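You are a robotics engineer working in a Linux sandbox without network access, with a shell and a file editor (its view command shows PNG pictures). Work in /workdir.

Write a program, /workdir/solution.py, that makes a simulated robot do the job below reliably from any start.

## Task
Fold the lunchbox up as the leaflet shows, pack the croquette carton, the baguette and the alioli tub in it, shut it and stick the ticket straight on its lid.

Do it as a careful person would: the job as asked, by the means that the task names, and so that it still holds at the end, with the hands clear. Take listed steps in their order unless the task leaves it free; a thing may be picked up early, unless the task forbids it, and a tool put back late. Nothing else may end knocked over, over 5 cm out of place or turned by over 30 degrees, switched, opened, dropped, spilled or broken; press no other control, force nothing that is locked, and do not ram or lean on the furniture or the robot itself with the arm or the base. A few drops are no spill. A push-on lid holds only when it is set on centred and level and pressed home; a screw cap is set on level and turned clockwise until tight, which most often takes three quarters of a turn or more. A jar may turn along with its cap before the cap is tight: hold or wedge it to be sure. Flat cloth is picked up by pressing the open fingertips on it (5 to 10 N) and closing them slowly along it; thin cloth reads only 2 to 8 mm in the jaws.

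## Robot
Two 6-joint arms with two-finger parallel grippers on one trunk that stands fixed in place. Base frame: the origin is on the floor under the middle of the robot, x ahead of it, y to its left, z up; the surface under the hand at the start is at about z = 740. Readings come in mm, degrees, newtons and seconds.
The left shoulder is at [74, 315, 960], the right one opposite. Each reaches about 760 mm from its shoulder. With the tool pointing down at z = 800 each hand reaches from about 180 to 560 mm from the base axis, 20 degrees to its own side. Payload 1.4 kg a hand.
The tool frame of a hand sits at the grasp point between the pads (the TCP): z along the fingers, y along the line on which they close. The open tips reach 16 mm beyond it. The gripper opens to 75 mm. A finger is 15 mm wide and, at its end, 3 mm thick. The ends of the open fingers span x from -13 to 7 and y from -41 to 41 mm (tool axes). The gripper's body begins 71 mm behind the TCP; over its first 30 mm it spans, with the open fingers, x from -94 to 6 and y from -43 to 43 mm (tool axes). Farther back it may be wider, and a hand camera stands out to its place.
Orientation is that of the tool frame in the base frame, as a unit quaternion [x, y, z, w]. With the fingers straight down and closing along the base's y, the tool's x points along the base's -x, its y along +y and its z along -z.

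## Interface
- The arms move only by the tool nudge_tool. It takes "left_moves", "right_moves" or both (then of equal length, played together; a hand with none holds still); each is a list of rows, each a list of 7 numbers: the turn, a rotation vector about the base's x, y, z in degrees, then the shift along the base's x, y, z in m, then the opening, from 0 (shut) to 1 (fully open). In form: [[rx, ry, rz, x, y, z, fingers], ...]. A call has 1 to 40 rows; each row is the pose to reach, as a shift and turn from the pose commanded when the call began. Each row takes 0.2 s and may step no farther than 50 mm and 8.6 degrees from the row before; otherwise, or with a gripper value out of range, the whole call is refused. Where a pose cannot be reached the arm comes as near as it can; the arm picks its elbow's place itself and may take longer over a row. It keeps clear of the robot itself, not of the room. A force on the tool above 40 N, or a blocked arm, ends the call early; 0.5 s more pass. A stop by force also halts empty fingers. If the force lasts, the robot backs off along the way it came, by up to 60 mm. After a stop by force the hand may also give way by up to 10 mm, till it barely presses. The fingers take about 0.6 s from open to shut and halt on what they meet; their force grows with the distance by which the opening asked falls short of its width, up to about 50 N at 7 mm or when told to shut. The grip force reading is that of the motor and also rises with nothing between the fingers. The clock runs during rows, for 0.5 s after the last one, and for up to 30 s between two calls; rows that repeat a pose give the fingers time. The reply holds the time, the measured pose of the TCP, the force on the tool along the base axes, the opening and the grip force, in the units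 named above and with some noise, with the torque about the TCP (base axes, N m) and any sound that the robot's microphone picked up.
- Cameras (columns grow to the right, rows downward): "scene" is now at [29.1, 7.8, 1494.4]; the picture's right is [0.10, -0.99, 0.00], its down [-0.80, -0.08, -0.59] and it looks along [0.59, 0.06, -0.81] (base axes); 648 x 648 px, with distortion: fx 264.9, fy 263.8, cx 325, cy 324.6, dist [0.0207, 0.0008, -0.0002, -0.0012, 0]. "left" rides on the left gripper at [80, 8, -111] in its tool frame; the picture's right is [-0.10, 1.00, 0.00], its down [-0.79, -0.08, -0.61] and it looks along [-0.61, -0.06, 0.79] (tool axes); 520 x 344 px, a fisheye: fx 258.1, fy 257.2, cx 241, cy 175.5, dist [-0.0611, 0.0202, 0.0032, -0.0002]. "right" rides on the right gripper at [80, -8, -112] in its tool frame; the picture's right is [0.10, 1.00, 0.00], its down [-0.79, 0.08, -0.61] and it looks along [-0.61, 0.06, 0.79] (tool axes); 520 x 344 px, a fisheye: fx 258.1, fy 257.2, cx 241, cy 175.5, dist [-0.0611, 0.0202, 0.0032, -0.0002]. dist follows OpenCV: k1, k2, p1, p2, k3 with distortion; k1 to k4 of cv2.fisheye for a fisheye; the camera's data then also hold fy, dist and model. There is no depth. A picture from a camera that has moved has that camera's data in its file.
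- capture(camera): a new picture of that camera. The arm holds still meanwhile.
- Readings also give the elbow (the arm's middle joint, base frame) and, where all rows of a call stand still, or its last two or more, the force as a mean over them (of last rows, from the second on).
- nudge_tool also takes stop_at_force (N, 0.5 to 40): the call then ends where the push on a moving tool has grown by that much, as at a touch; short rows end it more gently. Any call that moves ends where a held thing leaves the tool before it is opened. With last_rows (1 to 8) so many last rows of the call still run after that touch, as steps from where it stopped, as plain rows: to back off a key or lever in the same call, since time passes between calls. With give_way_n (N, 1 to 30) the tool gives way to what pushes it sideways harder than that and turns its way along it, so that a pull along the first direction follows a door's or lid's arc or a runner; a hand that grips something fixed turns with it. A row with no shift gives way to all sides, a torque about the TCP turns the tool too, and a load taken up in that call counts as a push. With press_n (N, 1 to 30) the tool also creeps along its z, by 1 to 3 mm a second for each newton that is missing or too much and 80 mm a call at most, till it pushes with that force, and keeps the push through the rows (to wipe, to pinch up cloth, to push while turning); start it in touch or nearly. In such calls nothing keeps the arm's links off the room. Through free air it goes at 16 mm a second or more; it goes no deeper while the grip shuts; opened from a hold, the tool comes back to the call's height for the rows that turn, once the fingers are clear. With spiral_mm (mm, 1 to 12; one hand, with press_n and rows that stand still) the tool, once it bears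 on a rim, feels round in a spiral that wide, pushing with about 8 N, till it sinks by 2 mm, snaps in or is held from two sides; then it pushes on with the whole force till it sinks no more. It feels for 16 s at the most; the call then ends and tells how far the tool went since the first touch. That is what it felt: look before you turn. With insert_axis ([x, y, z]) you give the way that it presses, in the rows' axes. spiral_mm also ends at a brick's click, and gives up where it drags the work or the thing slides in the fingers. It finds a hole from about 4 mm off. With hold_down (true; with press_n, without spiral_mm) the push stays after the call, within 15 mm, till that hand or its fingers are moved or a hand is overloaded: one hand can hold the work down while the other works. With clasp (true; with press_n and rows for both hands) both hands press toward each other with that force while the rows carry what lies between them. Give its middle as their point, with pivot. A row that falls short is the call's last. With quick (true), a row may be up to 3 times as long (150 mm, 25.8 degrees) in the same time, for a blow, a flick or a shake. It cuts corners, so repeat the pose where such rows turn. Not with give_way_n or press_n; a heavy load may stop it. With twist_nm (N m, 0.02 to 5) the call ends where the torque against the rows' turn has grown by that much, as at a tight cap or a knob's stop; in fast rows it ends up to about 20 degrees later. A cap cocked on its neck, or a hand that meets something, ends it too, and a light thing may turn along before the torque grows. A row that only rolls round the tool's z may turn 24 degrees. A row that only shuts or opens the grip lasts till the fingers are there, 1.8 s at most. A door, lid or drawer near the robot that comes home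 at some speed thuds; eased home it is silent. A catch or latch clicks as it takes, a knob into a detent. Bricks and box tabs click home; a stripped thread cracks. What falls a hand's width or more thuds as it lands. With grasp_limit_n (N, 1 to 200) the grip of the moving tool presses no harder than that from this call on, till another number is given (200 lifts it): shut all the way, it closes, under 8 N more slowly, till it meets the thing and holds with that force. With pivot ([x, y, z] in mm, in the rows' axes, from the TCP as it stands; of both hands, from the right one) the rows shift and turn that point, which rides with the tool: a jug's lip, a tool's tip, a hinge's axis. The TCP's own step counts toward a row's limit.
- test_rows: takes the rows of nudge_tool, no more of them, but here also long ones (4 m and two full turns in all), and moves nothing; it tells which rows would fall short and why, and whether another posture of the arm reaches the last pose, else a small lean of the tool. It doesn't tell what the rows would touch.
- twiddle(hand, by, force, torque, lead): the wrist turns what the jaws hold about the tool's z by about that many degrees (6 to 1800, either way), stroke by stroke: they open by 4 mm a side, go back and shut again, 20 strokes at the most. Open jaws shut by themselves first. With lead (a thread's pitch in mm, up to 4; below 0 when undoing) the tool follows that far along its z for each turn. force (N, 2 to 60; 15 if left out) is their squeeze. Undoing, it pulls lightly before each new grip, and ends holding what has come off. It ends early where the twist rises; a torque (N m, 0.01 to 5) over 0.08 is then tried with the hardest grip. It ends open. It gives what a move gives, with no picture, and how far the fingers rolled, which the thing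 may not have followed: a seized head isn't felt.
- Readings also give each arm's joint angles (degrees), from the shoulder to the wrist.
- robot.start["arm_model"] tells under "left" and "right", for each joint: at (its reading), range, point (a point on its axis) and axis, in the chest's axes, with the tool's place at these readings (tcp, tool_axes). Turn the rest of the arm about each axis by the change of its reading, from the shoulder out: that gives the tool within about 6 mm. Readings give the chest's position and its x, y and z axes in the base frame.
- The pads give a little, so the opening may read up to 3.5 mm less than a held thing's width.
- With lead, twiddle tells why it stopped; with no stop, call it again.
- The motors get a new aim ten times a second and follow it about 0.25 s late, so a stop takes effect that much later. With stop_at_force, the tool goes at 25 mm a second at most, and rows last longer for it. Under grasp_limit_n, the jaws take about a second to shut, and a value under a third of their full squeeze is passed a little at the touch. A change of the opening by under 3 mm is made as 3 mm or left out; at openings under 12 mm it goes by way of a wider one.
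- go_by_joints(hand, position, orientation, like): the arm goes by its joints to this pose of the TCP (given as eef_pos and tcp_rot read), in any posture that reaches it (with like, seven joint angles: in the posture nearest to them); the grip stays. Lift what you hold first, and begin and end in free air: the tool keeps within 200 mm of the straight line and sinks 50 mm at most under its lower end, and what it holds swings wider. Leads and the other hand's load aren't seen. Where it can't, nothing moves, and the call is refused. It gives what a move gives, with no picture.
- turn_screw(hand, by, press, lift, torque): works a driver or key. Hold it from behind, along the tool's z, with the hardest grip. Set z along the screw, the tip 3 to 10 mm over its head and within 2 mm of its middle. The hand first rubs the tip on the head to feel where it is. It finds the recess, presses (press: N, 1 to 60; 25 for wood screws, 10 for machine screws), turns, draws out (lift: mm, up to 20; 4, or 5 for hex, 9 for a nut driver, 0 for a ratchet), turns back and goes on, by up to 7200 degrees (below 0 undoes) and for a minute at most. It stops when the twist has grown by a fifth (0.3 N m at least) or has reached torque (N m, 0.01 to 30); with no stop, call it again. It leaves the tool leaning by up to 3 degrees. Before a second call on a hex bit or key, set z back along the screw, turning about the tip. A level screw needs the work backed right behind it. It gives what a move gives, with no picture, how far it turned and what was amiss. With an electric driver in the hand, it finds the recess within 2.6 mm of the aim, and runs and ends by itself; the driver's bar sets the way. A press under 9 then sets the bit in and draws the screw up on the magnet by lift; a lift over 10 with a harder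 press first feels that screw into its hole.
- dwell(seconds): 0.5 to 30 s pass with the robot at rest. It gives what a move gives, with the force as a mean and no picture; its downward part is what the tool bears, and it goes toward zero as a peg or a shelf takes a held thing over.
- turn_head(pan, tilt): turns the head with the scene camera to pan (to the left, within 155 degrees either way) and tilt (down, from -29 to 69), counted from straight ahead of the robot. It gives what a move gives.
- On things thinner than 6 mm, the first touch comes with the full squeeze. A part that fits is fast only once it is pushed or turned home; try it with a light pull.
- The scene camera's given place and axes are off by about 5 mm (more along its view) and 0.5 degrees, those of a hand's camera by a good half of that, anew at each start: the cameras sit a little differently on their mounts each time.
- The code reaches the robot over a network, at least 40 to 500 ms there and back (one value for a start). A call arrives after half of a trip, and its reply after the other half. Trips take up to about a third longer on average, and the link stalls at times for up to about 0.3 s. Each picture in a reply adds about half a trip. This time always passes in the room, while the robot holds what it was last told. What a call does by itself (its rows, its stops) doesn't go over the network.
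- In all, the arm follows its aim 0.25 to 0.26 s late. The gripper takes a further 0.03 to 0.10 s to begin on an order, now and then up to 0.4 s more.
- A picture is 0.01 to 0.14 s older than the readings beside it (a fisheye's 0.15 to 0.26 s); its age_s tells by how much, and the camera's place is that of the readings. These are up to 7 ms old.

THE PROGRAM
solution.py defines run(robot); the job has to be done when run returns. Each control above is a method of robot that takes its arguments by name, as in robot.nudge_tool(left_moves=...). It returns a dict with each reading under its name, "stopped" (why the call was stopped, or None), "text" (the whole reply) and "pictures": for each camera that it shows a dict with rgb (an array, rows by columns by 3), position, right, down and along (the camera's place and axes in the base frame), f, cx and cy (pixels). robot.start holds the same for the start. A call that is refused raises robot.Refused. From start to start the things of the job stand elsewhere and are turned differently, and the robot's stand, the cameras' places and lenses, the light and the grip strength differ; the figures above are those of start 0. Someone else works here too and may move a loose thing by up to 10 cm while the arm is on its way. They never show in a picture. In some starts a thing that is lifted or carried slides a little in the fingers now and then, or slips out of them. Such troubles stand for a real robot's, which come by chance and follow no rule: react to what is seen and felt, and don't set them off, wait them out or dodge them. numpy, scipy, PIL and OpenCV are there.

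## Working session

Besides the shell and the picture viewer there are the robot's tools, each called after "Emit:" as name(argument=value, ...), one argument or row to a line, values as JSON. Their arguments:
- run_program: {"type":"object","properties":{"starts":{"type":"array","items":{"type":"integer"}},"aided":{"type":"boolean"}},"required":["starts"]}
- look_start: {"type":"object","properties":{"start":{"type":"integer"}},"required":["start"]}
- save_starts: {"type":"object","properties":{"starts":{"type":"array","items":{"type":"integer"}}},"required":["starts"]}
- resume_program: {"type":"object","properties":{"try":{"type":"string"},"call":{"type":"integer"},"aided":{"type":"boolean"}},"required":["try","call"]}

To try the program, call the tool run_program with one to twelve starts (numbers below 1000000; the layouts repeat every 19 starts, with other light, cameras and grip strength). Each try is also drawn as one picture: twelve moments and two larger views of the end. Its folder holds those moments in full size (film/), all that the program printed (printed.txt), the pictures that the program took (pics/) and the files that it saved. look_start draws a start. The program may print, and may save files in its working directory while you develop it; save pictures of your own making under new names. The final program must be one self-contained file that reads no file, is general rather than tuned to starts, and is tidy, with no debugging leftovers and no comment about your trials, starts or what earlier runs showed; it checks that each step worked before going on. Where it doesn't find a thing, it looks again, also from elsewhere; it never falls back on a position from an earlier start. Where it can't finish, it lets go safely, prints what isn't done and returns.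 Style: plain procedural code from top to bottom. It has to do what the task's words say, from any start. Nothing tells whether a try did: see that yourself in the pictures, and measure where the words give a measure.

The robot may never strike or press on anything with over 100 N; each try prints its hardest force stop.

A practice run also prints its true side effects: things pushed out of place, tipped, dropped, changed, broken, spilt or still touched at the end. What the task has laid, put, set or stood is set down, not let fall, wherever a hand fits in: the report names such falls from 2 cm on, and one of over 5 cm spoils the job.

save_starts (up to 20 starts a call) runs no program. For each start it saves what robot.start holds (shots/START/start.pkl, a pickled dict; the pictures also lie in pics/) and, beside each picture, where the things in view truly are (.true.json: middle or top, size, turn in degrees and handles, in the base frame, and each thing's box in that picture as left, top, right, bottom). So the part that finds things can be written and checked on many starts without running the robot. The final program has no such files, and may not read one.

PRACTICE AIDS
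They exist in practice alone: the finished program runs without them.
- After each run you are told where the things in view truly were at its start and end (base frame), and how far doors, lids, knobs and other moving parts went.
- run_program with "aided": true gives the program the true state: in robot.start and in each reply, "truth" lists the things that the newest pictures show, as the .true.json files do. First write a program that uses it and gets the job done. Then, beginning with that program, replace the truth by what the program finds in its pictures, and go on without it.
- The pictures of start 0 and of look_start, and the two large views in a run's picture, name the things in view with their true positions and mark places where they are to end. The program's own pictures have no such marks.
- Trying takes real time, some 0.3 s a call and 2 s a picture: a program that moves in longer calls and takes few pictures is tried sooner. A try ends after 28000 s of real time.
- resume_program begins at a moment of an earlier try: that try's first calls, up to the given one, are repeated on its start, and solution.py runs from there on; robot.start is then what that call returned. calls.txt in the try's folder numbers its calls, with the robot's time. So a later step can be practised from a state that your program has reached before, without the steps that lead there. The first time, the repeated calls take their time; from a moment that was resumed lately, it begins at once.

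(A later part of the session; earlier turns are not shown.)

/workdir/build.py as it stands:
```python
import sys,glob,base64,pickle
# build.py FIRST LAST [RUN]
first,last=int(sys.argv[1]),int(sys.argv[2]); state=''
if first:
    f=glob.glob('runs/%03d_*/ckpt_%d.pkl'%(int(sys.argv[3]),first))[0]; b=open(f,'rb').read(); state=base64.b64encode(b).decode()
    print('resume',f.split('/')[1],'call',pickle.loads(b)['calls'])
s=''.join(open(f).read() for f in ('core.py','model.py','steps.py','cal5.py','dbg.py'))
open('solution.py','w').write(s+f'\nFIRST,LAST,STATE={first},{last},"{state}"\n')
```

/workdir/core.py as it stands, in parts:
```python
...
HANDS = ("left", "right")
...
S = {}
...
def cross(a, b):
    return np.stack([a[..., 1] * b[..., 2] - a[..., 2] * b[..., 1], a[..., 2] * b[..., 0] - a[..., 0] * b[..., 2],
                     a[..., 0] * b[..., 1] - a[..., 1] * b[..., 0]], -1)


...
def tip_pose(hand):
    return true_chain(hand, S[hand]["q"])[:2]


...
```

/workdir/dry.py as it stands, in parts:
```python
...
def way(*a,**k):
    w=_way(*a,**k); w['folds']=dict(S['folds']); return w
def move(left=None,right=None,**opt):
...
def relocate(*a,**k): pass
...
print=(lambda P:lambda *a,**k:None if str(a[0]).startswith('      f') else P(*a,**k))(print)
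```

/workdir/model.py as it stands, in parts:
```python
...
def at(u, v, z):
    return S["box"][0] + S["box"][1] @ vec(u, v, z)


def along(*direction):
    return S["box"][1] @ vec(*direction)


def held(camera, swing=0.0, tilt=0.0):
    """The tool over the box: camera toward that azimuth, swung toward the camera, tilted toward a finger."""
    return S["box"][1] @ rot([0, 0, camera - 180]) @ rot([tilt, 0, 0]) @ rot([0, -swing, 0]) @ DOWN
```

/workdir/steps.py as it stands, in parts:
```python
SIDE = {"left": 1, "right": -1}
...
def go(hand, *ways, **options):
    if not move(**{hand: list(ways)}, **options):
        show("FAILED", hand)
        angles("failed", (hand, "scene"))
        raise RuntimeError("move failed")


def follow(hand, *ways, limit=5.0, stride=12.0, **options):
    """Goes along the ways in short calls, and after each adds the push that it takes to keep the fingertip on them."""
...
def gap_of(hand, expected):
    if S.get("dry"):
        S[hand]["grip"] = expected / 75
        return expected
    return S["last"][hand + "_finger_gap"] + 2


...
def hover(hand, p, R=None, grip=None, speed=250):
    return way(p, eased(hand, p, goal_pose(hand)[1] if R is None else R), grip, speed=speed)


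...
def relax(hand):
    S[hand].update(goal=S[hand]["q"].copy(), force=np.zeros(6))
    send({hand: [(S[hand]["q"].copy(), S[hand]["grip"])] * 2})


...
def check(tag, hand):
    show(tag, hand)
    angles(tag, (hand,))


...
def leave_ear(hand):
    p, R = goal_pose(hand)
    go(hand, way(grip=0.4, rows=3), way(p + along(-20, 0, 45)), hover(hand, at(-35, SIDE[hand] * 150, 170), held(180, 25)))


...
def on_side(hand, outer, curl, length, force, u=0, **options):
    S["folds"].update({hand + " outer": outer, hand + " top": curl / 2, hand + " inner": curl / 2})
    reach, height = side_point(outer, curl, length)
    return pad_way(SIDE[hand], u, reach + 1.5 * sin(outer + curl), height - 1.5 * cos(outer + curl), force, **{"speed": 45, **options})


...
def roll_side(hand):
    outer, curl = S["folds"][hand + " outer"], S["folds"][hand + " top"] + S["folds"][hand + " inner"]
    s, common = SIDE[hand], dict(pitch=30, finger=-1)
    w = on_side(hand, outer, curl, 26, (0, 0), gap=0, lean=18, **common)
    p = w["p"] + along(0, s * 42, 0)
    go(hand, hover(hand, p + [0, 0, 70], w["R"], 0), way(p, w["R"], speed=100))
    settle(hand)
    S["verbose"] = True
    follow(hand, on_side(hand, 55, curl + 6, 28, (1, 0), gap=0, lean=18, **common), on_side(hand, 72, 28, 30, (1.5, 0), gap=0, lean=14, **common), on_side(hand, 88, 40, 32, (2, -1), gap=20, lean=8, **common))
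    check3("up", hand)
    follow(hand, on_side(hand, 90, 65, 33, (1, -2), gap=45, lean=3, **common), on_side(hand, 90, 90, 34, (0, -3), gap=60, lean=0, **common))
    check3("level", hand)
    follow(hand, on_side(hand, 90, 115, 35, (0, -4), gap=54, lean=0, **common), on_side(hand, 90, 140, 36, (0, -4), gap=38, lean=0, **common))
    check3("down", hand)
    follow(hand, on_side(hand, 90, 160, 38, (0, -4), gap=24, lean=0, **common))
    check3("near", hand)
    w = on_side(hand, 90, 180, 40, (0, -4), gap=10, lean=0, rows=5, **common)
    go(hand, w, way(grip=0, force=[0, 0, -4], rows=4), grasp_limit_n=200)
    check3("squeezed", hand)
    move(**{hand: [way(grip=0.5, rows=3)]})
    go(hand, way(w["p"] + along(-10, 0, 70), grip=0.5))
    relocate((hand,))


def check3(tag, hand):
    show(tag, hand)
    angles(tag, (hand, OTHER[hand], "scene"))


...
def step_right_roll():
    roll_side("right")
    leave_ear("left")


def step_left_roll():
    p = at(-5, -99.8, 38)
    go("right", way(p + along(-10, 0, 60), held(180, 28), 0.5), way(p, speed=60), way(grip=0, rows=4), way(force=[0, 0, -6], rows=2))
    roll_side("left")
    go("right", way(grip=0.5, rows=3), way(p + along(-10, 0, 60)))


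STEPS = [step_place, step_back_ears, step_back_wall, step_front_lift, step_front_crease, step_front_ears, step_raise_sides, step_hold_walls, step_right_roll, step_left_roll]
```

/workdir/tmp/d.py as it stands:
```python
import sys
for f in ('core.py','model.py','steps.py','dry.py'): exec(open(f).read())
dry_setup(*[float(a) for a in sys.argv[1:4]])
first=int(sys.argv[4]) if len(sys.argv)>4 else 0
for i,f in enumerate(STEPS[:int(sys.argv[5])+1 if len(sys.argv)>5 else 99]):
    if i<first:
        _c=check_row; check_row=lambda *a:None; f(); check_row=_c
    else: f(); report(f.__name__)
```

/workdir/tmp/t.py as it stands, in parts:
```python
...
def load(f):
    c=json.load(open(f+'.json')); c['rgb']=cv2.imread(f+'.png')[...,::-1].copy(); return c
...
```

View /workdir/tmp/b.png

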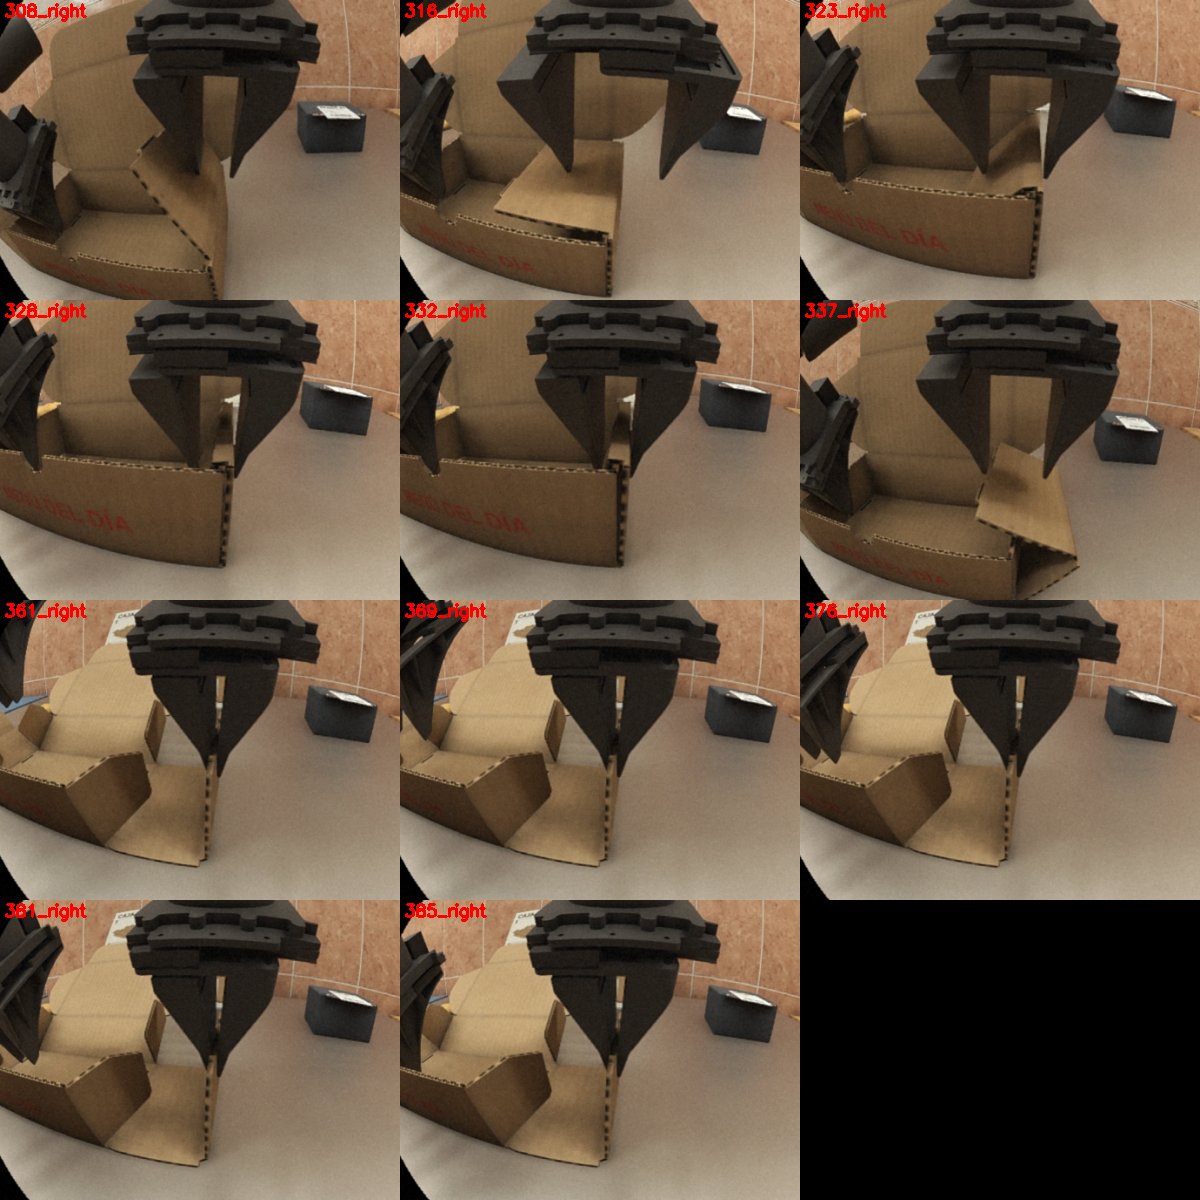

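```bash
cd /workdir
python3 - <<'E'
s=open('steps.py').read()
a=s.index('''    follow(hand, on_side(hand, 90, 160, 38'''); b=s.index('def check3')
s=s[:a]+'''

def latch_side(hand):
    s, common = SIDE[hand], dict(pitch=30, finger=-1)
    follow(hand, on_side(hand, 90, 150, 46, (0, -3), gap=36, lean=0, **common), on_side(hand, 90, 158, 56, (0, -3), gap=32, lean=0, **common))
    check3("near", hand)
    for attempt in range(4):
        w = on_side(hand, 90, 180, 54, (0, -1), gap=10, lean=0, rows=5, **common)
        go(hand, dict(w, grip=0), way(force=[0, 0, -1], rows=4), grasp_limit_n=200)
        check3("squeezed %.0f" % S["last"][hand + "_grasp_force"], hand)
        gap = gap_of(hand, 10)
        if gap < 13:
            break
        go(hand, way(grip=(gap + 2) / 75, force=[0, 0, -3], rows=4))
        check("eased", hand)
    move(**{hand: [way(grip=0.5, rows=3)]})
    check3("open", hand)
    go(hand, way(w["p"] + along(-10, 0, 80), grip=0.5))
    relocate((hand,))


'''+s[b:]
s=s.replace('''    roll_side("right")
    leave_ear("left")
''','''    roll_side("right")


def step_right_latch():
    latch_side("right")
''').replace('step_right_roll, step_left_roll]','step_right_roll, step_right_latch, step_left_roll]')
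open('steps.py','w').write(s)
E
python3 tmp/d.py 337 2 -2 9 9; python3 build.py 8 9 49
```

```text
lean 41.99812602448183 radius 41.998605659700004 box [368.   0. 740.]
== step_right_latch t=341 r:[ 38  12 125   0 108  34]..[ 39  27 129  19 108  35]
     left left front ear 0 finger [12. 99. 11.]
     left left back ear 0 finger [12. 99. 11.]
     right right front ear 0 finger [ -0. -92.  14.]
     right right back ear 0 finger [ -0. -92.  14.]
     right right outer 0 finger [ -0. -92.  14.]
     right right top 0 finger [ -0. -98.  11.]
     right right inner 0 finger [ -0. -92.  14.]
resume 049_start5 call 241
```

Emit:
resume_program(
  try="049_start5",
  call=241,
  aided=true,
)

```text
start 5: the program ran to its end; ended at 350 s after 56 calls; force stops 0; side effects: menu box left front ear is still touched; menu box left back ear is still touched; picture: runs/051_start5/film.png
truly, at the start (base frame, mm): lunchbox middle [352.0, 15.0, 741.0], turned -94.0 degrees; croquette carton middle [649.0, 225.0, 756.0], turned -86.0 degrees; lunchbox inside top [356.0, 14.0, 743.0], turned -94.0 degrees; baguette middle [661.0, 354.0, 755.0], turned 151.0 degrees; alioli tub middle [465.0, 390.0, 762.0], turned 42.0 degrees; ticket middle [598.0, -298.0, 815.0], turned -98.0 degrees; lunchbox left inner wall middle [365.0, 218.0, 741.0], turned to 0.0 degrees (shut 90.0, open 0.0); lunchbox right front ear middle [252.0, -107.0, 741.0], turned to -0.0 degrees (shut 90.0, open 0.0); lunchbox left wall top middle [363.0, 184.0, 741.0], turned to 0.0 degrees (shut 90.0, open 0.0); lunchbox left outer wall middle [361.0, 149.0, 741.0], turned to 0.0 degrees (shut 90.0, open 0.0); lunchbox front wall middle [260.0, 21.0, 741.0], turned to 0.0 degrees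 (shut 90.0, open 0.0); lunchbox right outer wall middle [343.0, -120.0, 741.0], turned to 0.0 degrees (shut 90.0, open 0.0); lunchbox right wall top middle [341.0, -155.0, 741.0], turned to 0.0 degrees (shut 90.0, open 0.0); lunchbox left back ear middle [452.0, 136.0, 741.0], turned to 0.0 degrees (shut 90.0, open 0.0); lunchbox left front ear middle [269.0, 148.0, 741.0], turned to -0.0 degrees (shut 90.0, open 0.0); lunchbox right inner wall middle [339.0, -189.0, 741.0], turned to 0.0 degrees (shut 90.0, open 0.0)
truly, at the end (base frame, mm): lunchbox middle [388.0, 2.0, 741.0], turned -89.0 degrees; croquette carton middle [649.0, 225.0, 756.0], turned -86.0 degrees; lunchbox inside top [392.0, 2.0, 743.0], turned -89.0 degrees; baguette middle [661.0, 354.0, 755.0], turned 151.0 degrees; alioli tub middle [465.0, 390.0, 762.0], turned 42.0 degrees; ticket middle [598.0, -298.0, 815.0], turned -98.0 degrees; lunchbox left outer wall middle [387.0, 130.0, 761.0], turned to 38.2 degrees (shut 90.0, open 0.0); lunchbox left front ear middle [351.0, 101.0, 774.0], turned to 92.1 degrees (shut 90.0, open 0.0); lunchbox left back ear middle [422.0, 101.0, 772.0], turned to 91.8 degrees (shut 90.0, open 0.0); lunchbox right wall top middle [389.0, -98.0, 806.0], turned to 69.7 degrees (shut 90.0, open 0.0); lunchbox left wall top middle [387.0, 157.0, 783.0], turned to 7.9 degrees (shut 90.0, open 0.0); lunchbox right inner wall middle [389.0, -93.0, 776.0], turned to 107.0 degrees (shut 90.0, open 0.0); lunchbox right front ear middle [353.0, -98.0, 774.0], turned to 89.5 degrees (shut 90.0, open 0.0); lunchbox right outer wall middle [389.0, -101.0, 773.0], turned to 89.7 degrees (shut 90.0, open 0.0); lunchbox right lid wing middle [452.0, -113.0, 865.0], turned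 to 0.0 degrees (shut 90.0, open 0.0); lunchbox left inner wall middle [387.0, 181.0, 808.0], turned to 1.3 degrees (shut 90.0, open 0.0)
truly, parts that move: lunchbox left inner wall turns from 90 (shut) to 0 (open) degrees: 0 at the start, 0 to 1.3 on the way, 1.3 at the end; lunchbox right front ear turns from 90 (shut) to 0 (open) degrees: -0 at the start, -0 to 90.2 on the way, 89.5 at the end; lunchbox left wall top turns from 90 (shut) to 0 (open) degrees: 0 at the start, 0 to 8 on the way, 7.9 at the end; lunchbox left outer wall turns from 90 (shut) to 0 (open) degrees: 0 at the start, 0 to 38.2 on the way, 38.2 at the end; lunchbox front wall turns from 90 (shut) to 0 (open) degrees: 0 at the start, 0 to 86 on the way, 86 at the end; lunchbox right outer wall turns from 90 (shut) to 0 (open) degrees: 0 at the start, 0 to 90.4 on the way, 89.7 at the end; lunchbox right wall top turns from 90 (shut) to 0 (open) degrees: 0 at the start, 0 to 98.8 on the way, 69.7 at the end; lunchbox left back ear turns from 90 (shut) to 0 (open) degrees: 0 at the start, 0 to 91.9 on the way, 91.8 at the end
 -1.6] 12.9
      f [ -0.6 -98.3  94.4] [-0.6 -3.6 -1.3] [ 1.1  1.1 -2.3] 19.8
up t=330 r tip [ -0.6 -98.3  94.4] err [-0.6 -3.6 -1.3] rot 0.4 F [-2. -4.  2.] M [1. 3. 4.] gap 19.8
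  ## up #263 [386.7   1.3  -0.2]  LBE=92 LFE=92 LO=38 LT=8 RBE=90 RFE=90 RI=8 RO=90 RT=19
      f [  0.4 -98.1  91. ] [ 0.4 -4.1 -1. ] [ 1.1  0.9 -2.6] 28.8
      f [  0.3 -97.   86.5] [ 0.3 -3.6 -1.8] [ 0.8  1.1 -2.8] 36.6
      f [  0.3 -95.3  82.3] [ 0.3 -2.5 -2.2] [ 0.4  1.2 -2.5] 44.4
      f [  0.1 -94.7  77.3] [ 0.1 -1.1 -0.4] [ 0.1  0.8 -2.5] 52.2
      f [ -0.6 -94.7  71.1] [-0.6 -0.3  0.2] [-0.2  0.4 -2.3] 60.3
level t=336 r tip [ -0.6 -94.7  71.1] err [-0.6 -0.3  0.2] rot 0.9 F [-0. -0.  4.] M [ 2.  1. -6.] gap 60.3
  ## level #271 [387.    1.3   0. ]  LBE=92 LFE=92 LO=38 LT=8 RBE=90 RFE=90 RI=12 RO=90 RT=76
      f [ -0.9 -93.3  61.1] [-0.9 -0.1 -1.8] [-0.1  0.4 -3. ] 57.3
      f [ -1.1 -93.2  55.8] [-1.1 -1.1  0.9] [-0.3  0.3 -2.8] 54.3
      f [ -0.6 -88.9  48.5] [-0.6  2.9  0.9] [-0.1  0.4 -3.3] 46.5
      f [  0.1 -86.1  39.5] [ 0.1  5.4 -0.8] [ 0.5  0.3 -4.2] 38.4
down t=340 r tip [  0.1 -86.1  39.5] err [ 0.1  5.4 -0.8] rot 1.6 F [0. 1. 4.] M [5. 6. 3.] gap 38.4
  ## down #278 [386.9   1.    0. ]  front=86 LBE=92 LFE=92 LI=1 LO=38 LT=8 RBE=90 RFE=90 RI=37 RO=90 RT=99
===== 9 step_right_latch call 278
  ## at #279 [386.9   1.    0. ]  front=86 LBE=92 LFE=92 LI=1 LO=38 LT=8 RFE=90 RI=37 RO=90 RT=99
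      f [ -4.8 -89.4  31.2] [-2.6  2.6 -2.6] [ 0.3 -0.1 -3.1] 38.4
      f [ -3.1 -90.3  29.1] [-3.1  0.1  1.8] [-0.  -1.1 -0.8] 35.7
      f [ -0.9 -89.8  23.9] [-0.9  0.5  3. ] [ 0.6 -0.9 -1.8] 35.7
      f [  0.8 -91.8  10.5] [ 0.8 -1.6 -4. ] [ 2.2 -0.5 -4.9] 31.8
near t=344 r tip [  0.8 -91.8  10.5] err [ 0.8 -1.6 -4. ] rot 0.4 F [-1.  2.  3.] M [ 5.  6. -1.] gap 31.8
  ## near #286 [387.4   0.6   0.3]  front=86 LBE=91 LFE=92 LI=1 LO=38 LT=8 RFE=90 RI=61 RO=90 RT=98
squeezed 53 t=347 r tip [  2.9 -99.2  11.4] err [2.9 0.7 0.8] rot 0.6 F [-1.  1.  3.] M [-14.  -6.   5.] gap 8.4
  ## squeezed 53 #290 [388.1   2.1   0.6]  front=86 LBE=92 LFE=92 LI=1 LO=38 LT=8 RFE=90 RI=111 RO=90 RT=69
open t=348 r tip [   0.4 -100.    10.1] err [ 0.5 -0.1 -0.5] rot 0.3 F [0. 0. 0.] M [ 2. -1. -2.] gap 37.5
  ## open #294 [388.1   2.1   0.6]  front=86 LBE=92 LFE=92 LI=1 LO=38 LT=8 RFE=90 RI=107 RO=90 RT=70
  ## at #296 [388.    2.    0.6]  LBE=92 LFE=92 LI=1 LO=38 LT=8 RFE=90 RI=107 RO=90 RT=70
  ## at #297 [388.    2.    0.6]  LBE=92 LFE=92 LI=1 LO=38 LT=8 RFE=90 RI=107 RO=90 RT=70
```

```bash
cd /workdir
grep '>>' runs/051_start5/printed.txt; tail -25 runs/051_start5/calls.txt | cut -c1-150; python3 - <<'E'
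s=open('steps.py').read()
a=s.index('def step_left_roll'); b=s.index('STEPS = ')
s=s[:a]+'''def step_left_roll():
    p = at(-5, -99.8, 30)
    go("right", hover("right", p + along(-10, 0, 70), held(180, 30), 0.5), way(p, speed=60), way(grip=0, rows=4), way(force=[0, 0, -6], rows=2), grasp_limit_n=30)
    relax("left")
    p = tip_pose("left")[0]
    move(left=[way(grip=0.4, rows=3)])
    go("left", way(p + along(-15, 0, 40), speed=80), way(p + along(-25, 0, 100)), hover("left", at(-30, 200, 170), held(180, 30)))
    check3("left off", "left")
    relocate(("left",))
    roll_side("left")
    latch_side("left")
    relax("right")
    p = tip_pose("right")[0]
    move(right=[way(grip=0.5, rows=3)])
    go("right", way(p + along(-10, 0, 80)))
    move(**{hand: [hover(hand, at(-60, SIDE[hand] * 200, 200), held(180, 20))] for hand in HANDS})
    check3("done", "left")


'''+s[b:]
s=s.replace('''    S["verbose"] = True\n''','''    S["verbose"] = False\n''')
open('steps.py','w').write(s)
E
python3 tmp/d.py 337 2 -2 10 10; python3 build.py 10 10 51
```

```text
273 337.9 s nudge_tool
274 338.9 s nudge_tool
275 339.9 s nudge_tool
276 339.9 s capture
277 340.0 s capture
278 340.1 s capture
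279 340.3 s capture
280 341.3 s nudge_tool
281 342.3 s nudge_tool
282 343.3 s nudge_tool
283 344.2 s nudge_tool
284 344.3 s capture
285 344.4 s capture
286 344.5 s capture
287 347.0 s nudge_tool
288 347.0 s capture
289 347.1 s capture
290 347.3 s capture
291 348.5 s nudge_tool
292 348.6 s capture
293 348.7 s capture
294 348.8 s capture
295 350.0 s nudge_tool
296 350.1 s capture
297 350.2 s capture
lean 41.99812602448183 radius 41.998605659700004 box [368.   0. 740.]
== step_left_roll t=398 r:[ 24 -10 119   4  98  22]..[ 40  22 129  53 109  36] l:[  6 -11 119  -7  78  15]..[ 41  27 145  53 112  36]
     left left front ear 0 finger [12. 99. 11.]
     left left back ear 0 finger [12. 99. 11.]
     left left outer 0 finger [-0. 92. 14.]
     left left top 0 finger [-0. 98. 11.]
     left left inner 0 finger [ -0. 162.  82.]
     right right front ear 0 finger [  -5. -100.   30.]
     right right back ear 4 finger [  -5. -100.   30.]
     right right outer 2 finger [  -5. -100.   30.]
     right right top 0 finger [  -5. -100.   30.]
     right right inner 2 finger [  -5. -100.   30.]
resume 051_start5 call 296
```

Emit:
resume_program(
  try="051_start5",
  call=296,
  aided=true,
)

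```text
start 5: the program ran to its end; ended at 405 s after 70 calls; force stops 0; side effects: none; picture: runs/052_start5/film.png
truly, at the start (base frame, mm): lunchbox middle [352.0, 15.0, 741.0], turned -94.0 degrees; croquette carton middle [649.0, 225.0, 756.0], turned -86.0 degrees; lunchbox inside top [356.0, 14.0, 743.0], turned -94.0 degrees; baguette middle [661.0, 354.0, 755.0], turned 151.0 degrees; alioli tub middle [465.0, 390.0, 762.0], turned 42.0 degrees; ticket middle [598.0, -298.0, 815.0], turned -98.0 degrees; lunchbox left inner wall middle [365.0, 218.0, 741.0], turned to 0.0 degrees (shut 90.0, open 0.0); lunchbox right front ear middle [252.0, -107.0, 741.0], turned to -0.0 degrees (shut 90.0, open 0.0); lunchbox left wall top middle [363.0, 184.0, 741.0], turned to 0.0 degrees (shut 90.0, open 0.0); lunchbox left outer wall middle [361.0, 149.0, 741.0], turned to 0.0 degrees (shut 90.0, open 0.0); lunchbox front wall middle [260.0, 21.0, 741.0], turned to 0.0 degrees (shut 90.0, open 0.0); lunchbox right outer wall middle [343.0, -120.0, 741.0], turned to 0.0 degrees (shut 90.0, open 0.0); lunchbox right wall top middle [341.0, -155.0, 741.0], turned to 0.0 degrees (shut 90.0, open 0.0); lunchbox left back ear middle [452.0, 136.0, 741.0], turned to 0.0 degrees (shut 90.0, open 0.0); lunchbox left front ear middle [269.0, 148.0, 741.0], turned to -0.0 degrees (shut 90.0, open 0.0); lunchbox right inner wall middle [339.0, -189.0, 741.0], turned to 0.0 degrees (shut 90.0, open 0.0)
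truly, at the end (base frame, mm): lunchbox middle [388.0, 0.0, 741.0], turned -89.0 degrees; croquette carton middle [649.0, 225.0, 756.0], turned -86.0 degrees; lunchbox inside top [392.0, 0.0, 743.0], turned -89.0 degrees; baguette middle [661.0, 354.0, 755.0], turned 151.0 degrees; alioli tub middle [465.0, 390.0, 762.0], turned 42.0 degrees; ticket middle [598.0, -298.0, 815.0], turned -98.0 degrees; lunchbox left wall top middle [387.0, 141.0, 794.0], turned to 52.2 degrees (shut 90.0, open 0.0); lunchbox left inner wall middle [387.0, 111.0, 805.0], turned to 61.3 degrees (shut 90.0, open 0.0); lunchbox left lid wing middle [464.0, 116.0, 865.0], turned to 0.0 degrees (shut 90.0, open 0.0); lunchbox right lid wing middle [466.0, -115.0, 865.0], turned to 0.0 degrees (shut 90.0, open 0.0); lunchbox right wall top middle [390.0, -100.0, 805.0], turned to 74.1 degrees (shut 90.0, open 0.0); lunchbox left front ear middle [350.0, 100.0, 775.0], turned to 88.3 degrees (shut 90.0, open 0.0); lunchbox right front ear middle [352.0, -100.0, 775.0], turned to 89.6 degrees (shut 90.0, open 0.0); lunchbox left outer wall middle [387.0, 123.0, 766.0], turned to 51.7 degrees (shut 90.0, open 0.0); lunchbox right outer wall middle [390.0, -103.0, 773.0], turned to 90.0 degrees (shut 90.0, open 0.0); lunchbox right inner wall middle [389.0, -96.0, 775.0], turned to 105.1 degrees (shut 90.0, open 0.0)
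truly, parts that move: lunchbox left inner wall turns from 90 (shut) to 0 (open) degrees: 0 at the start, 0 to 111.9 on the way, 61.3 at the end; lunchbox right front ear turns from 90 (shut) to 0 (open) degrees: -0 at the start, -0 to 90.2 on the way, 89.6 at the end; lunchbox left wall top turns from 90 (shut) to 0 (open) degrees: 0 at the start, 0 to 91.6 on the way, 52.2 at the end; lunchbox left outer wall turns from 90 (shut) to 0 (open) degrees: 0 at the start, 0 to 91.2 on the way, 51.7 at the end; lunchbox front wall turns from 90 (shut) to 0 (open) degrees: 0 at the start, 0 to 85.7 on the way, 84.6 at the end; lunchbox right outer wall turns from 90 (shut) to 0 (open) degrees: 0 at the start, 0 to 90.4 on the way, 90 at the end; lunchbox right wall top turns from 90 (shut) to 0 (open) degrees: 0 at the start, 0 to 98.8 on the way, 74.1 at the end; lunchbox left back ear turns from 90 (shut) to 0 (open) degrees: 0 at the start, 0 to 98.6 on the way, 86.7 at the end
===== 10 step_left_roll call 296
  ## at #297 [388.    2.    0.6]  LBE=92 LFE=92 LO=38 LT=8 RBE=90 RFE=90 RI=107 RO=90 RT=70
left off t=358 l tip [-24.  200.4 172.8] err [6.  0.4 2.8] rot 3.1 F [-1.  2. -2.] M [-9. -1.  2.] gap 30.3
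  ## left off #304 [388.3   1.5   0.5]  back=83 front=85 LI=1 RBE=90 RFE=90 RI=107 RO=90 RT=73
  ## at #305 [388.3   1.5   0.5]  back=83 front=85 LI=1 RBE=90 RFE=90 RI=107 RO=90 RT=73
up t=379 l tip [-0.4 99.7 94.4] err [-0.4  5.  -1.4] rot 0.3 F [-1.  4.  1.] M [-0. -1. -5.] gap 19.8
  ## up #326 [388.    1.3   0.6]  LBE=91 LFE=92 LI=8 LO=90 LT=20 RBE=90 RFE=90 RI=107 RO=90 RT=74
level t=384 l tip [-1.1 94.6 72.3] err [-1.1  0.2  1.4] rot 0.7 F [-1.  1.  1.] M [-9. -1.  1.] gap 60.0
  ## level #334 [388.    1.3   0.6]  LBE=98 LFE=101 LI=11 LO=91 LT=76 RBE=90 RFE=90 RI=107 RO=90 RT=74
down t=389 l tip [-1.5 87.  40.3] err [-1.5 -4.5  0. ] rot 1.4 F [ 1. -0.  4.] M [-9.  4. -3.] gap 38.1
  ## down #341 [388.1   1.4   0.6]  front=85 LBE=89 LFE=89 LI=45 LO=88 LT=91 RBE=90 RFE=90 RI=107 RO=90 RT=74
near t=393 l tip [ 2.5 89.2 16.4] err [ 2.5 -0.9  1.9] rot 0.3 F [ 1. -1.  3.] M [-5.  6. -1.] gap 32.4
  ## near #348 [388.1   1.4   0.6]  front=85 LFE=90 LI=66 LO=89 LT=91 RBE=90 RFE=90 RI=107 RO=90 RT=74
squeezed 53 t=396 l tip [ 3.9 98.5 16.6] err [ 3.9 -1.4  6. ] rot 1.0 F [-0. -1.  6.] M [  6. -13.   7.] gap 8.4
  ## squeezed 53 #352 [388.1  -0.1   0.6]  front=85 LBE=90 LFE=90 LI=112 LO=90 LT=68 RBE=90 RFE=90 RI=106 RO=90 RT=74
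open t=397 l tip [ 3.3 95.7 15. ] err [ 3.3 -4.2  4.4] rot 1.1 F [-0. -2. -0.] M [-1.  0.  0.] gap 37.5
  ## open #356 [388.3   0.    0.9]  LBE=89 LFE=89 LI=93 LO=89 LT=69 RBE=90 RFE=90 RI=106 RO=90 RT=74
  ## at #358 [388.3   0.    0.9]  LBE=87 LFE=88 LI=61 LO=52 LT=52 RBE=90 RFE=90 RI=106 RO=90 RT=74
done t=404 l tip [-48.  196.6 203.3] err [12.  -3.4  3.3] rot 3.5 F [-1.  1. -1.] M [-7. -9.  4.] gap 37.5
  ## done #365 [388.3   0.    0.9]  LFE=88 LI=61 LO=52 LT=52 RFE=90 RI=105 RO=90 RT=74
  ## at #366 [388.3   0.    0.9]  LFE=88 LI=61 LO=52 LT=52 RFE=90 RI=105 RO=90 RT=74
```

```bash
cd /workdir
python3 - <<'E'
s=open('steps.py').read()
s=s.replace('''    s, common = SIDE[hand], dict(pitch=30, finger=-1)
    w = on_side(hand, outer''','''    s, common = SIDE[hand], dict(pitch=42, finger=-1, u=14)
    w = on_side(hand, outer''')
a=s.index('def latch_side'); b=s.index('def check3')
s=s[:a]+'''def latch_side(hand):
    s, common = SIDE[hand], dict(pitch=42, finger=-1, u=14)
    follow(hand, on_side(hand, 90, 150, 44, (0, -3), gap=36, lean=0, **common), on_side(hand, 90, 158, 52, (0, -3), gap=32, lean=0, **common))
    check3("near", hand)
    for attempt in range(4):
        w = on_side(hand, 90, 180, 50, (0, -1), gap=10, lean=0, rows=5, **common)
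        go(hand, dict(w, grip=0), way(force=[0, 0, -1], rows=4), grasp_limit_n=200)
        check3("squeezed %.0f" % S["last"][hand + "_grasp_force"], hand)
        gap = gap_of(hand, 10)
        if gap < 13:
            break
        go(hand, way(grip=(gap + 2) / 75, force=[0, 0, -3], rows=4))
        check("eased", hand)
    move(**{hand: [way(grip=0, force=[0, 0, -6], rows=4)]}, grasp_limit_n=8)
    check3("light %.0f" % S["last"][hand + "_grasp_force"], hand)
    for press in (15, 25):
        move(**{hand: [way(grip=0, force=[0, 0, -press], rows=4)]})
        check3("pressed %.0f" % S["last"][hand + "_grasp_force"], hand)
    relax(hand)
    move(**{hand: [way(grip=0.4, rows=3)]}, grasp_limit_n=200)
    check3("open", hand)
    go(hand, way(w["p"] + along(-20, 0, 80), grip=0.4))
    relocate((hand,))


'''+s[b:]
open('steps.py','w').write(s)
E
python3 tmp/d.py 337 2 -2 8 10; python3 build.py 10 10 51
```

```text
lean 41.99812602448183 radius 41.998605659700004 box [368.   0. 740.]
== step_right_roll t=331 r:[  8 -11 128 -24  82  18]..[ 42  21 155  31 116  34]
     left left front ear 0 finger [12. 99. 11.]
     left left back ear 0 finger [12. 99. 11.]
     right right outer 6 finger [ 14. -92.  40.]
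     right right top 7 finger [ 14. -92.  40.]
     right right inner 0 finger [  14. -162.   82.]
== step_right_latch t=347 r:[ 41   8 135 -17 116  32]..[ 43  26 137   4 117  35]
     right PLATE -20 cam [  14. -100.   15.]
     left left front ear 0 finger [12. 99. 11.]
     left left back ear 0 finger [12. 99. 11.]
     right right front ear 0 finger [ 14. -97.  16.]
     right right back ear 0 finger [ 14. -97.  16.]
     right right outer 0 finger [ 14. -93.  18.]
     right right top 0 finger [ 14. -97.  16.]
     right right inner 0 finger [ 14. -93.  18.]
== step_left_roll t=408 r:[ 24 -10 119   4  98  22]..[ 41  22 130  53 113  36] l:[  8 -13 119 -24  82  18]..[ 43  27 155  53 117  36]
     left left front ear 0 finger [12. 99. 11.]
     left left back ear 0 finger [12. 99. 11.]
     left left outer 0 finger [14. 93. 18.]
     left left top 0 finger [14. 97. 16.]
     left left inner 0 finger [ 14. 162.  82.]
     right right front ear 0 finger [  -5. -100.   30.]
     right right back ear 4 finger [  -5. -100.   30.]
     right right outer 2 finger [  -5. -100.   30.]
     right right top 0 finger [  -5. -100.   30.]
     right right inner 2 finger [  -5. -100.   30.]
     left PLATE -20 cam [ 14. 100.  15.]
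resume 051_start5 call 296
```

```bash
cd /workdir && python3 - <<'E'
s=open('steps.py').read()
s=s.replace('''way(grip=0, force=[0, 0, -press], rows=4)]})
        check3("pressed''','''way(grip=0, force=[0, 0, -press], torque=along(0, -0.062 * press, 0), rows=4)]})
        check3("pressed''').replace('for press in (15, 25):','for press in (14, 22):')
open('steps.py','w').write(s)
E
python3 -c "
import numpy as np; print(np.cross([-0.062,0,0.058],[0,0,-1]))"
python3 tmp/d.py 337 2 -2 10 10 | grep -i -e plate -e limit -e table; python3 build.py 10 10 51
```

```text
[-0.    -0.062 -0.   ]
     left PLATE -14 cam [ 14. 100.  15.]
resume 051_start5 call 296
```

Emit:
resume_program(
  try="051_start5",
  call=296,
  aided=true,
)

```text
start 5: the program ran to its end; ended at 413 s after 83 calls; force stops 0; side effects: none; picture: runs/053_start5/film.png
truly, at the start (base frame, mm): lunchbox middle [352.0, 15.0, 741.0], turned -94.0 degrees; croquette carton middle [649.0, 225.0, 756.0], turned -86.0 degrees; lunchbox inside top [356.0, 14.0, 743.0], turned -94.0 degrees; baguette middle [661.0, 354.0, 755.0], turned 151.0 degrees; alioli tub middle [465.0, 390.0, 762.0], turned 42.0 degrees; ticket middle [598.0, -298.0, 815.0], turned -98.0 degrees; lunchbox left inner wall middle [365.0, 218.0, 741.0], turned to 0.0 degrees (shut 90.0, open 0.0); lunchbox right front ear middle [252.0, -107.0, 741.0], turned to -0.0 degrees (shut 90.0, open 0.0); lunchbox left wall top middle [363.0, 184.0, 741.0], turned to 0.0 degrees (shut 90.0, open 0.0); lunchbox left outer wall middle [361.0, 149.0, 741.0], turned to 0.0 degrees (shut 90.0, open 0.0); lunchbox front wall middle [260.0, 21.0, 741.0], turned to 0.0 degrees (shut 90.0, open 0.0); lunchbox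 right outer wall middle [343.0, -120.0, 741.0], turned to 0.0 degrees (shut 90.0, open 0.0); lunchbox right wall top middle [341.0, -155.0, 741.0], turned to 0.0 degrees (shut 90.0, open 0.0); lunchbox left back ear middle [452.0, 136.0, 741.0], turned to 0.0 degrees (shut 90.0, open 0.0); lunchbox left front ear middle [269.0, 148.0, 741.0], turned to -0.0 degrees (shut 90.0, open 0.0); lunchbox right inner wall middle [339.0, -189.0, 741.0], turned to 0.0 degrees (shut 90.0, open 0.0)
truly, at the end (base frame, mm): lunchbox middle [391.0, -1.0, 741.0], turned -90.0 degrees; croquette carton middle [649.0, 225.0, 756.0], turned -86.0 degrees; lunchbox inside top [395.0, -1.0, 743.0], turned -90.0 degrees; baguette middle [661.0, 354.0, 755.0], turned 151.0 degrees; alioli tub middle [465.0, 390.0, 762.0], turned 42.0 degrees; ticket middle [598.0, -298.0, 815.0], turned -98.0 degrees; lunchbox right lid wing middle [466.0, -117.0, 865.0], turned to 0.0 degrees (shut 90.0, open 0.0); lunchbox left lid wing middle [467.0, 114.0, 865.0], turned to 0.0 degrees (shut 90.0, open 0.0); lunchbox left wall top middle [391.0, 99.0, 805.0], turned to 78.7 degrees (shut 90.0, open 0.0); lunchbox right wall top middle [390.0, -102.0, 805.0], turned to 76.1 degrees (shut 90.0, open 0.0); lunchbox left front ear middle [354.0, 99.0, 774.0], turned to 89.5 degrees (shut 90.0, open 0.0); lunchbox right front ear middle [353.0, -101.0, 774.0], turned to 89.5 degrees (shut 90.0, open 0.0); lunchbox left outer wall middle [391.0, 102.0, 773.0], turned to 89.6 degrees (shut 90.0, open 0.0); lunchbox right outer wall middle [390.0, -105.0, 773.0], turned to 89.7 degrees (shut 90.0, open 0.0); lunchbox left inner wall middle [391.0, 95.0, 775.0], turned to 100.5 degrees (shut 90.0, open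 0.0); lunchbox right inner wall middle [390.0, -98.0, 775.0], turned to 103.1 degrees (shut 90.0, open 0.0)
truly, parts that move: lunchbox left inner wall turns from 90 (shut) to 0 (open) degrees: 0 at the start, 0 to 111.8 on the way, 100.5 at the end; lunchbox right front ear turns from 90 (shut) to 0 (open) degrees: -0 at the start, -0 to 89.7 on the way, 89.5 at the end; lunchbox left wall top turns from 90 (shut) to 0 (open) degrees: 0 at the start, 0 to 86 on the way, 78.7 at the end; lunchbox left outer wall turns from 90 (shut) to 0 (open) degrees: 0 at the start, 0 to 91.6 on the way, 89.6 at the end; lunchbox front wall turns from 90 (shut) to 0 (open) degrees: 0 at the start, 0 to 85.2 on the way, 84.3 at the end; lunchbox right outer wall turns from 90 (shut) to 0 (open) degrees: 0 at the start, 0 to 90.1 on the way, 89.7 at the end; lunchbox right wall top turns from 90 (shut) to 0 (open) degrees: 0 at the start, 0 to 76.1 on the way, 76.1 at the end; lunchbox left back ear turns from 90 (shut) to 0 (open) degrees: 0 at the start, 0 to 103.6 on the way, 89.6 at the end
 M [-8.  0.  2.] gap 30.3
  ## left off #304 [388.3   1.5   0.5]  back=83 front=85 LI=1 RBE=90 RFE=90 RI=107 RO=90 RT=73
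  ## at #305 [388.3   1.5   0.5]  back=83 front=85 LI=1 RBE=90 RFE=90 RI=107 RO=90 RT=73
up t=379 l tip [  7.9 104.1  91.8] err [-6.1  9.4 -4. ] rot 1.8 F [-2.  4. -0.] M [ 0.  6. -4.] gap 19.8
  ## up #326 [387.    1.3   1.1]  LBE=91 LFE=92 LI=5 LO=90 LT=19 RBE=90 RFE=90 RI=106 RO=90 RT=74
level t=385 l tip [14.1 95.9 72. ] err [0.1 1.5 1.1] rot 0.1 F [ 1. -1.  2.] M [-13.  -5.   5.] gap 60.0
  ## level #334 [390.   0.   0.]  LBE=92 LFE=88 LI=11 LO=84 LT=86 RBE=90 RFE=90 RI=106 RO=90 RT=74
down t=389 l tip [ 7.1 94.9 35.5] err [-6.9  3.4 -4.8] rot 2.1 F [-0. -2.  3.] M [-4.  0.  0.] gap 37.8
  ## down #341 [389.9  -0.   -0. ]  front=84 LBE=89 LFE=89 LI=70 LO=88 LT=83 RBE=90 RFE=90 RI=106 RO=90 RT=74
near t=394 l tip [15.3 91.4 19. ] err [ 1.3 -0.3  0.7] rot 0.3 F [-2.  0.  3.] M [-3.  8. -4.] gap 33.9
  ## near #348 [389.8   0.    0. ]  back=84 front=84 LFE=89 LI=75 LO=89 LT=83 RFE=90 RI=106 RO=90 RT=74
squeezed 54 t=396 l tip [17.  97.5 19. ] err [ 3.  -2.4  4.4] rot 1.0 F [-1. -1.  4.] M [  4.  -5. -13.] gap 8.4
  ## squeezed 54 #352 [390.6  -1.3  -0.2]  front=84 LBE=90 LFE=90 LI=112 LO=90 LT=68 RFE=90 RI=106 RO=90 RT=74
light 12 t=398 l tip [15.6 97.4 17.4] err [ 1.6 -2.5  2.8] rot 0.9 F [-1. -1. 11.] M [10. -3.  2.] gap 9.0
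  ## light 12 #356 [390.6  -1.3  -0.2]  front=84 LBE=90 LFE=90 LI=111 LO=90 LT=69 RFE=90 RI=106 RO=90 RT=74
pressed 12 t=400 l tip [14.5 97.7 15.4] err [ 0.5 -2.2  0.8] rot 0.8 F [-0. -0. 13.] M [ 5. -7. -8.] gap 9.3
  ## pressed 12 #360 [390.6  -1.3  -0.2]  front=84 LBE=90 LFE=90 LI=107 LO=90 LT=74 RFE=90 RI=106 RO=90 RT=74
pressed 9 t=403 l tip [11.8 99.4 11.7] err [-2.2 -0.5 -3. ] rot 0.8 F [-0. -1. 18.] M [15. 36.  1.] gap 9.3
  ## pressed 9 #364 [390.6  -1.3  -0.2]  front=84 LBE=90 LFE=90 LI=102 LO=90 LT=79 RFE=90 RI=106 RO=90 RT=74
open t=406 l tip [16.2 95.4 15.9] err [ 4.4 -3.9  4.3] rot 1.4 F [-1. -1.  2.] M [0. 6. 0.] gap 30.3
  ## open #369 [390.6  -1.3  -0.2]  front=84 LBE=90 LFE=90 LI=100 LO=90 LT=79 RFE=90 RI=106 RO=90 RT=74
  ## at #371 [390.7  -1.3  -0.2]  LBE=90 LFE=90 LI=100 LO=90 LT=79 RBE=90 RFE=90 RI=106 RO=90 RT=74
done t=412 l tip [-45.6 194.8 204.1] err [14.4 -5.2  4.1] rot 4.3 F [ 1.  1. -1.] M [ 2. -4.  3.] gap 30.3
  ## done #378 [390.7  -1.3  -0.2]  LFE=90 LI=100 LO=90 LT=79 RFE=90 RI=103 RO=90 RT=76
  ## at #379 [390.7  -1.3  -0.2]  LFE=90 LI=100 LO=90 LT=79 RFE=90 RI=103 RO=90 RT=76
```

```bash
cd /workdir
grep '>>' runs/053_start5/printed.txt; python3 - <<'E'
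import json,glob
f=sorted(glob.glob('shots/5/pics/*scene*.true.json'))[0]
T=json.load(open(f))
print(type(T))
for t in (T if isinstance(T,list) else T.get('things',T)):
    print(json.dumps(t)[:420])
E
```

```text
<class 'dict'>
{"name": "lunchbox", "centre": [352.0, 15.0, 741.0], "size": [206.0, 123.0, 3.0], "yaw": -94.0, "tilt": 0, "foot_top_z": [740.0, 743.0], "box": [293, 336, 368, 384]}
{"name": "croquette carton", "centre": [649.0, 225.0, 756.0], "size": [110.0, 52.0, 32.0], "yaw": -86.0, "tilt": 0, "foot_top_z": [740.0, 772.0], "box": [259, 266, 293, 283]}
{"name": "lunchbox inside", "top": [356.0, 14.0, 743.0], "size": [162.0, 96.0], "yaw": -94.0}
{"name": "baguette", "centre": [661.0, 354.0, 755.0], "size": [129.0, 41.0, 31.0], "yaw": 151.0, "tilt": 0, "foot_top_z": [740.0, 771.0]}
{"name": "alioli tub", "centre": [465.0, 390.0, 762.0], "size": [56.0, 56.0, 43.0], "yaw": 42.0, "tilt": 0, "foot_top_z": [740.0, 783.0], "box": [202, 303, 222, 324]}
{"name": "ticket", "centre": [598.0, -298.0, 815.0], "size": [60.0, 80.0, 0.0], "yaw": -98.0, "tilt": 0, "foot_top_z": [815.0, 816.0]}
{"name": "lunchbox left inner wall", "centre": [365.0, 218.0, 741.0], "handles": [[367.0, 242.0, 741.0]], "moves": "turns", "axis": [1.0, -0.06, 0.0], "pivot": [363.0, 187.0, 741.0], "now": 0.0, "shut_open": [90.0, 0.0], "box": [248, 332, 278, 369]}
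{"name": "lunchbox right front ear", "centre": [252.0, -107.0, 741.0], "handles": [[255.0, -129.0, 741.0]], "moves": "turns", "axis": [-1.0, 0.06, 0.0], "pivot": [252.0, -79.0, 741.0], "now": -0.0, "shut_open": [90.0, 0.0], "box": [364, 384, 386, 406]}
{"name": "lunchbox left wall top", "centre": [363.0, 184.0, 741.0], "moves": "turns", "axis": [1.0, -0.06, 0.0], "pivot": [363.0, 181.0, 741.0], "now": 0.0, "shut_open": [90.0, 0.0], "box": [269, 334, 280, 370]}
{"name": "lunchbox left outer wall", "centre": [361.0, 149.0, 741.0], "moves": "turns", "axis": [1.0, -0.06, 0.0], "pivot": [359.0, 118.0, 741.0], "now": 0.0, "shut_open": [90.0, 0.0], "box": [271, 333, 301, 374]}
{"name": "lunchbox front wall", "centre": [260.0, 21.0, 741.0], "moves": "turns", "axis": [0.06, 1.0, 0.0], "pivot": [291.0, 19.0, 741.0], "now": 0.0, "shut_open": [90.0, 0.0], "box": [289, 374, 365, 406]}
{"name": "lunchbox right outer wall", "centre": [343.0, -120.0, 741.0], "moves": "turns", "axis": [-1.0, 0.06, 0.0], "pivot": [345.0, -88.0, 741.0], "now": 0.0, "shut_open": [90.0, 0.0], "box": [366, 344, 390, 387]}
{"name": "lunchbox right wall top", "centre": [341.0, -155.0, 741.0], "moves": "turns", "axis": [-1.0, 0.06, 0.0], "pivot": [341.0, -151.0, 741.0], "now": 0.0, "shut_open": [90.0, 0.0], "box": [389, 354, 392, 386]}
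{"name": "lunchbox left back ear", "centre": [452.0, 136.0, 741.0], "handles": [[449.0, 158.0, 741.0]], "moves": "turns", "axis": [1.0, -0.06, 0.0], "pivot": [452.0, 108.0, 741.0], "now": 0.0, "shut_open": [90.0, 0.0], "box": [284, 318, 305, 336]}
{"name": "lunchbox left front ear", "centre": [269.0, 148.0, 741.0], "handles": [[274.0, 169.0, 741.0]], "moves": "turns", "axis": [1.0, -0.06, 0.0], "pivot": [265.0, 120.0, 741.0], "now": -0.0, "shut_open": [90.0, 0.0], "box": [270, 372, 293, 395]}
{"name": "lunchbox right inner wall", "centre": [339.0, -189.0, 741.0], "handles": [[337.0, -212.0, 741.0]], "moves": "turns", "axis": [-1.0, 0.06, 0.0], "pivot": [341.0, -158.0, 741.0], "now": 0.0, "shut_open": [90.0, 0.0], "box": [391, 349, 415, 387]}
```

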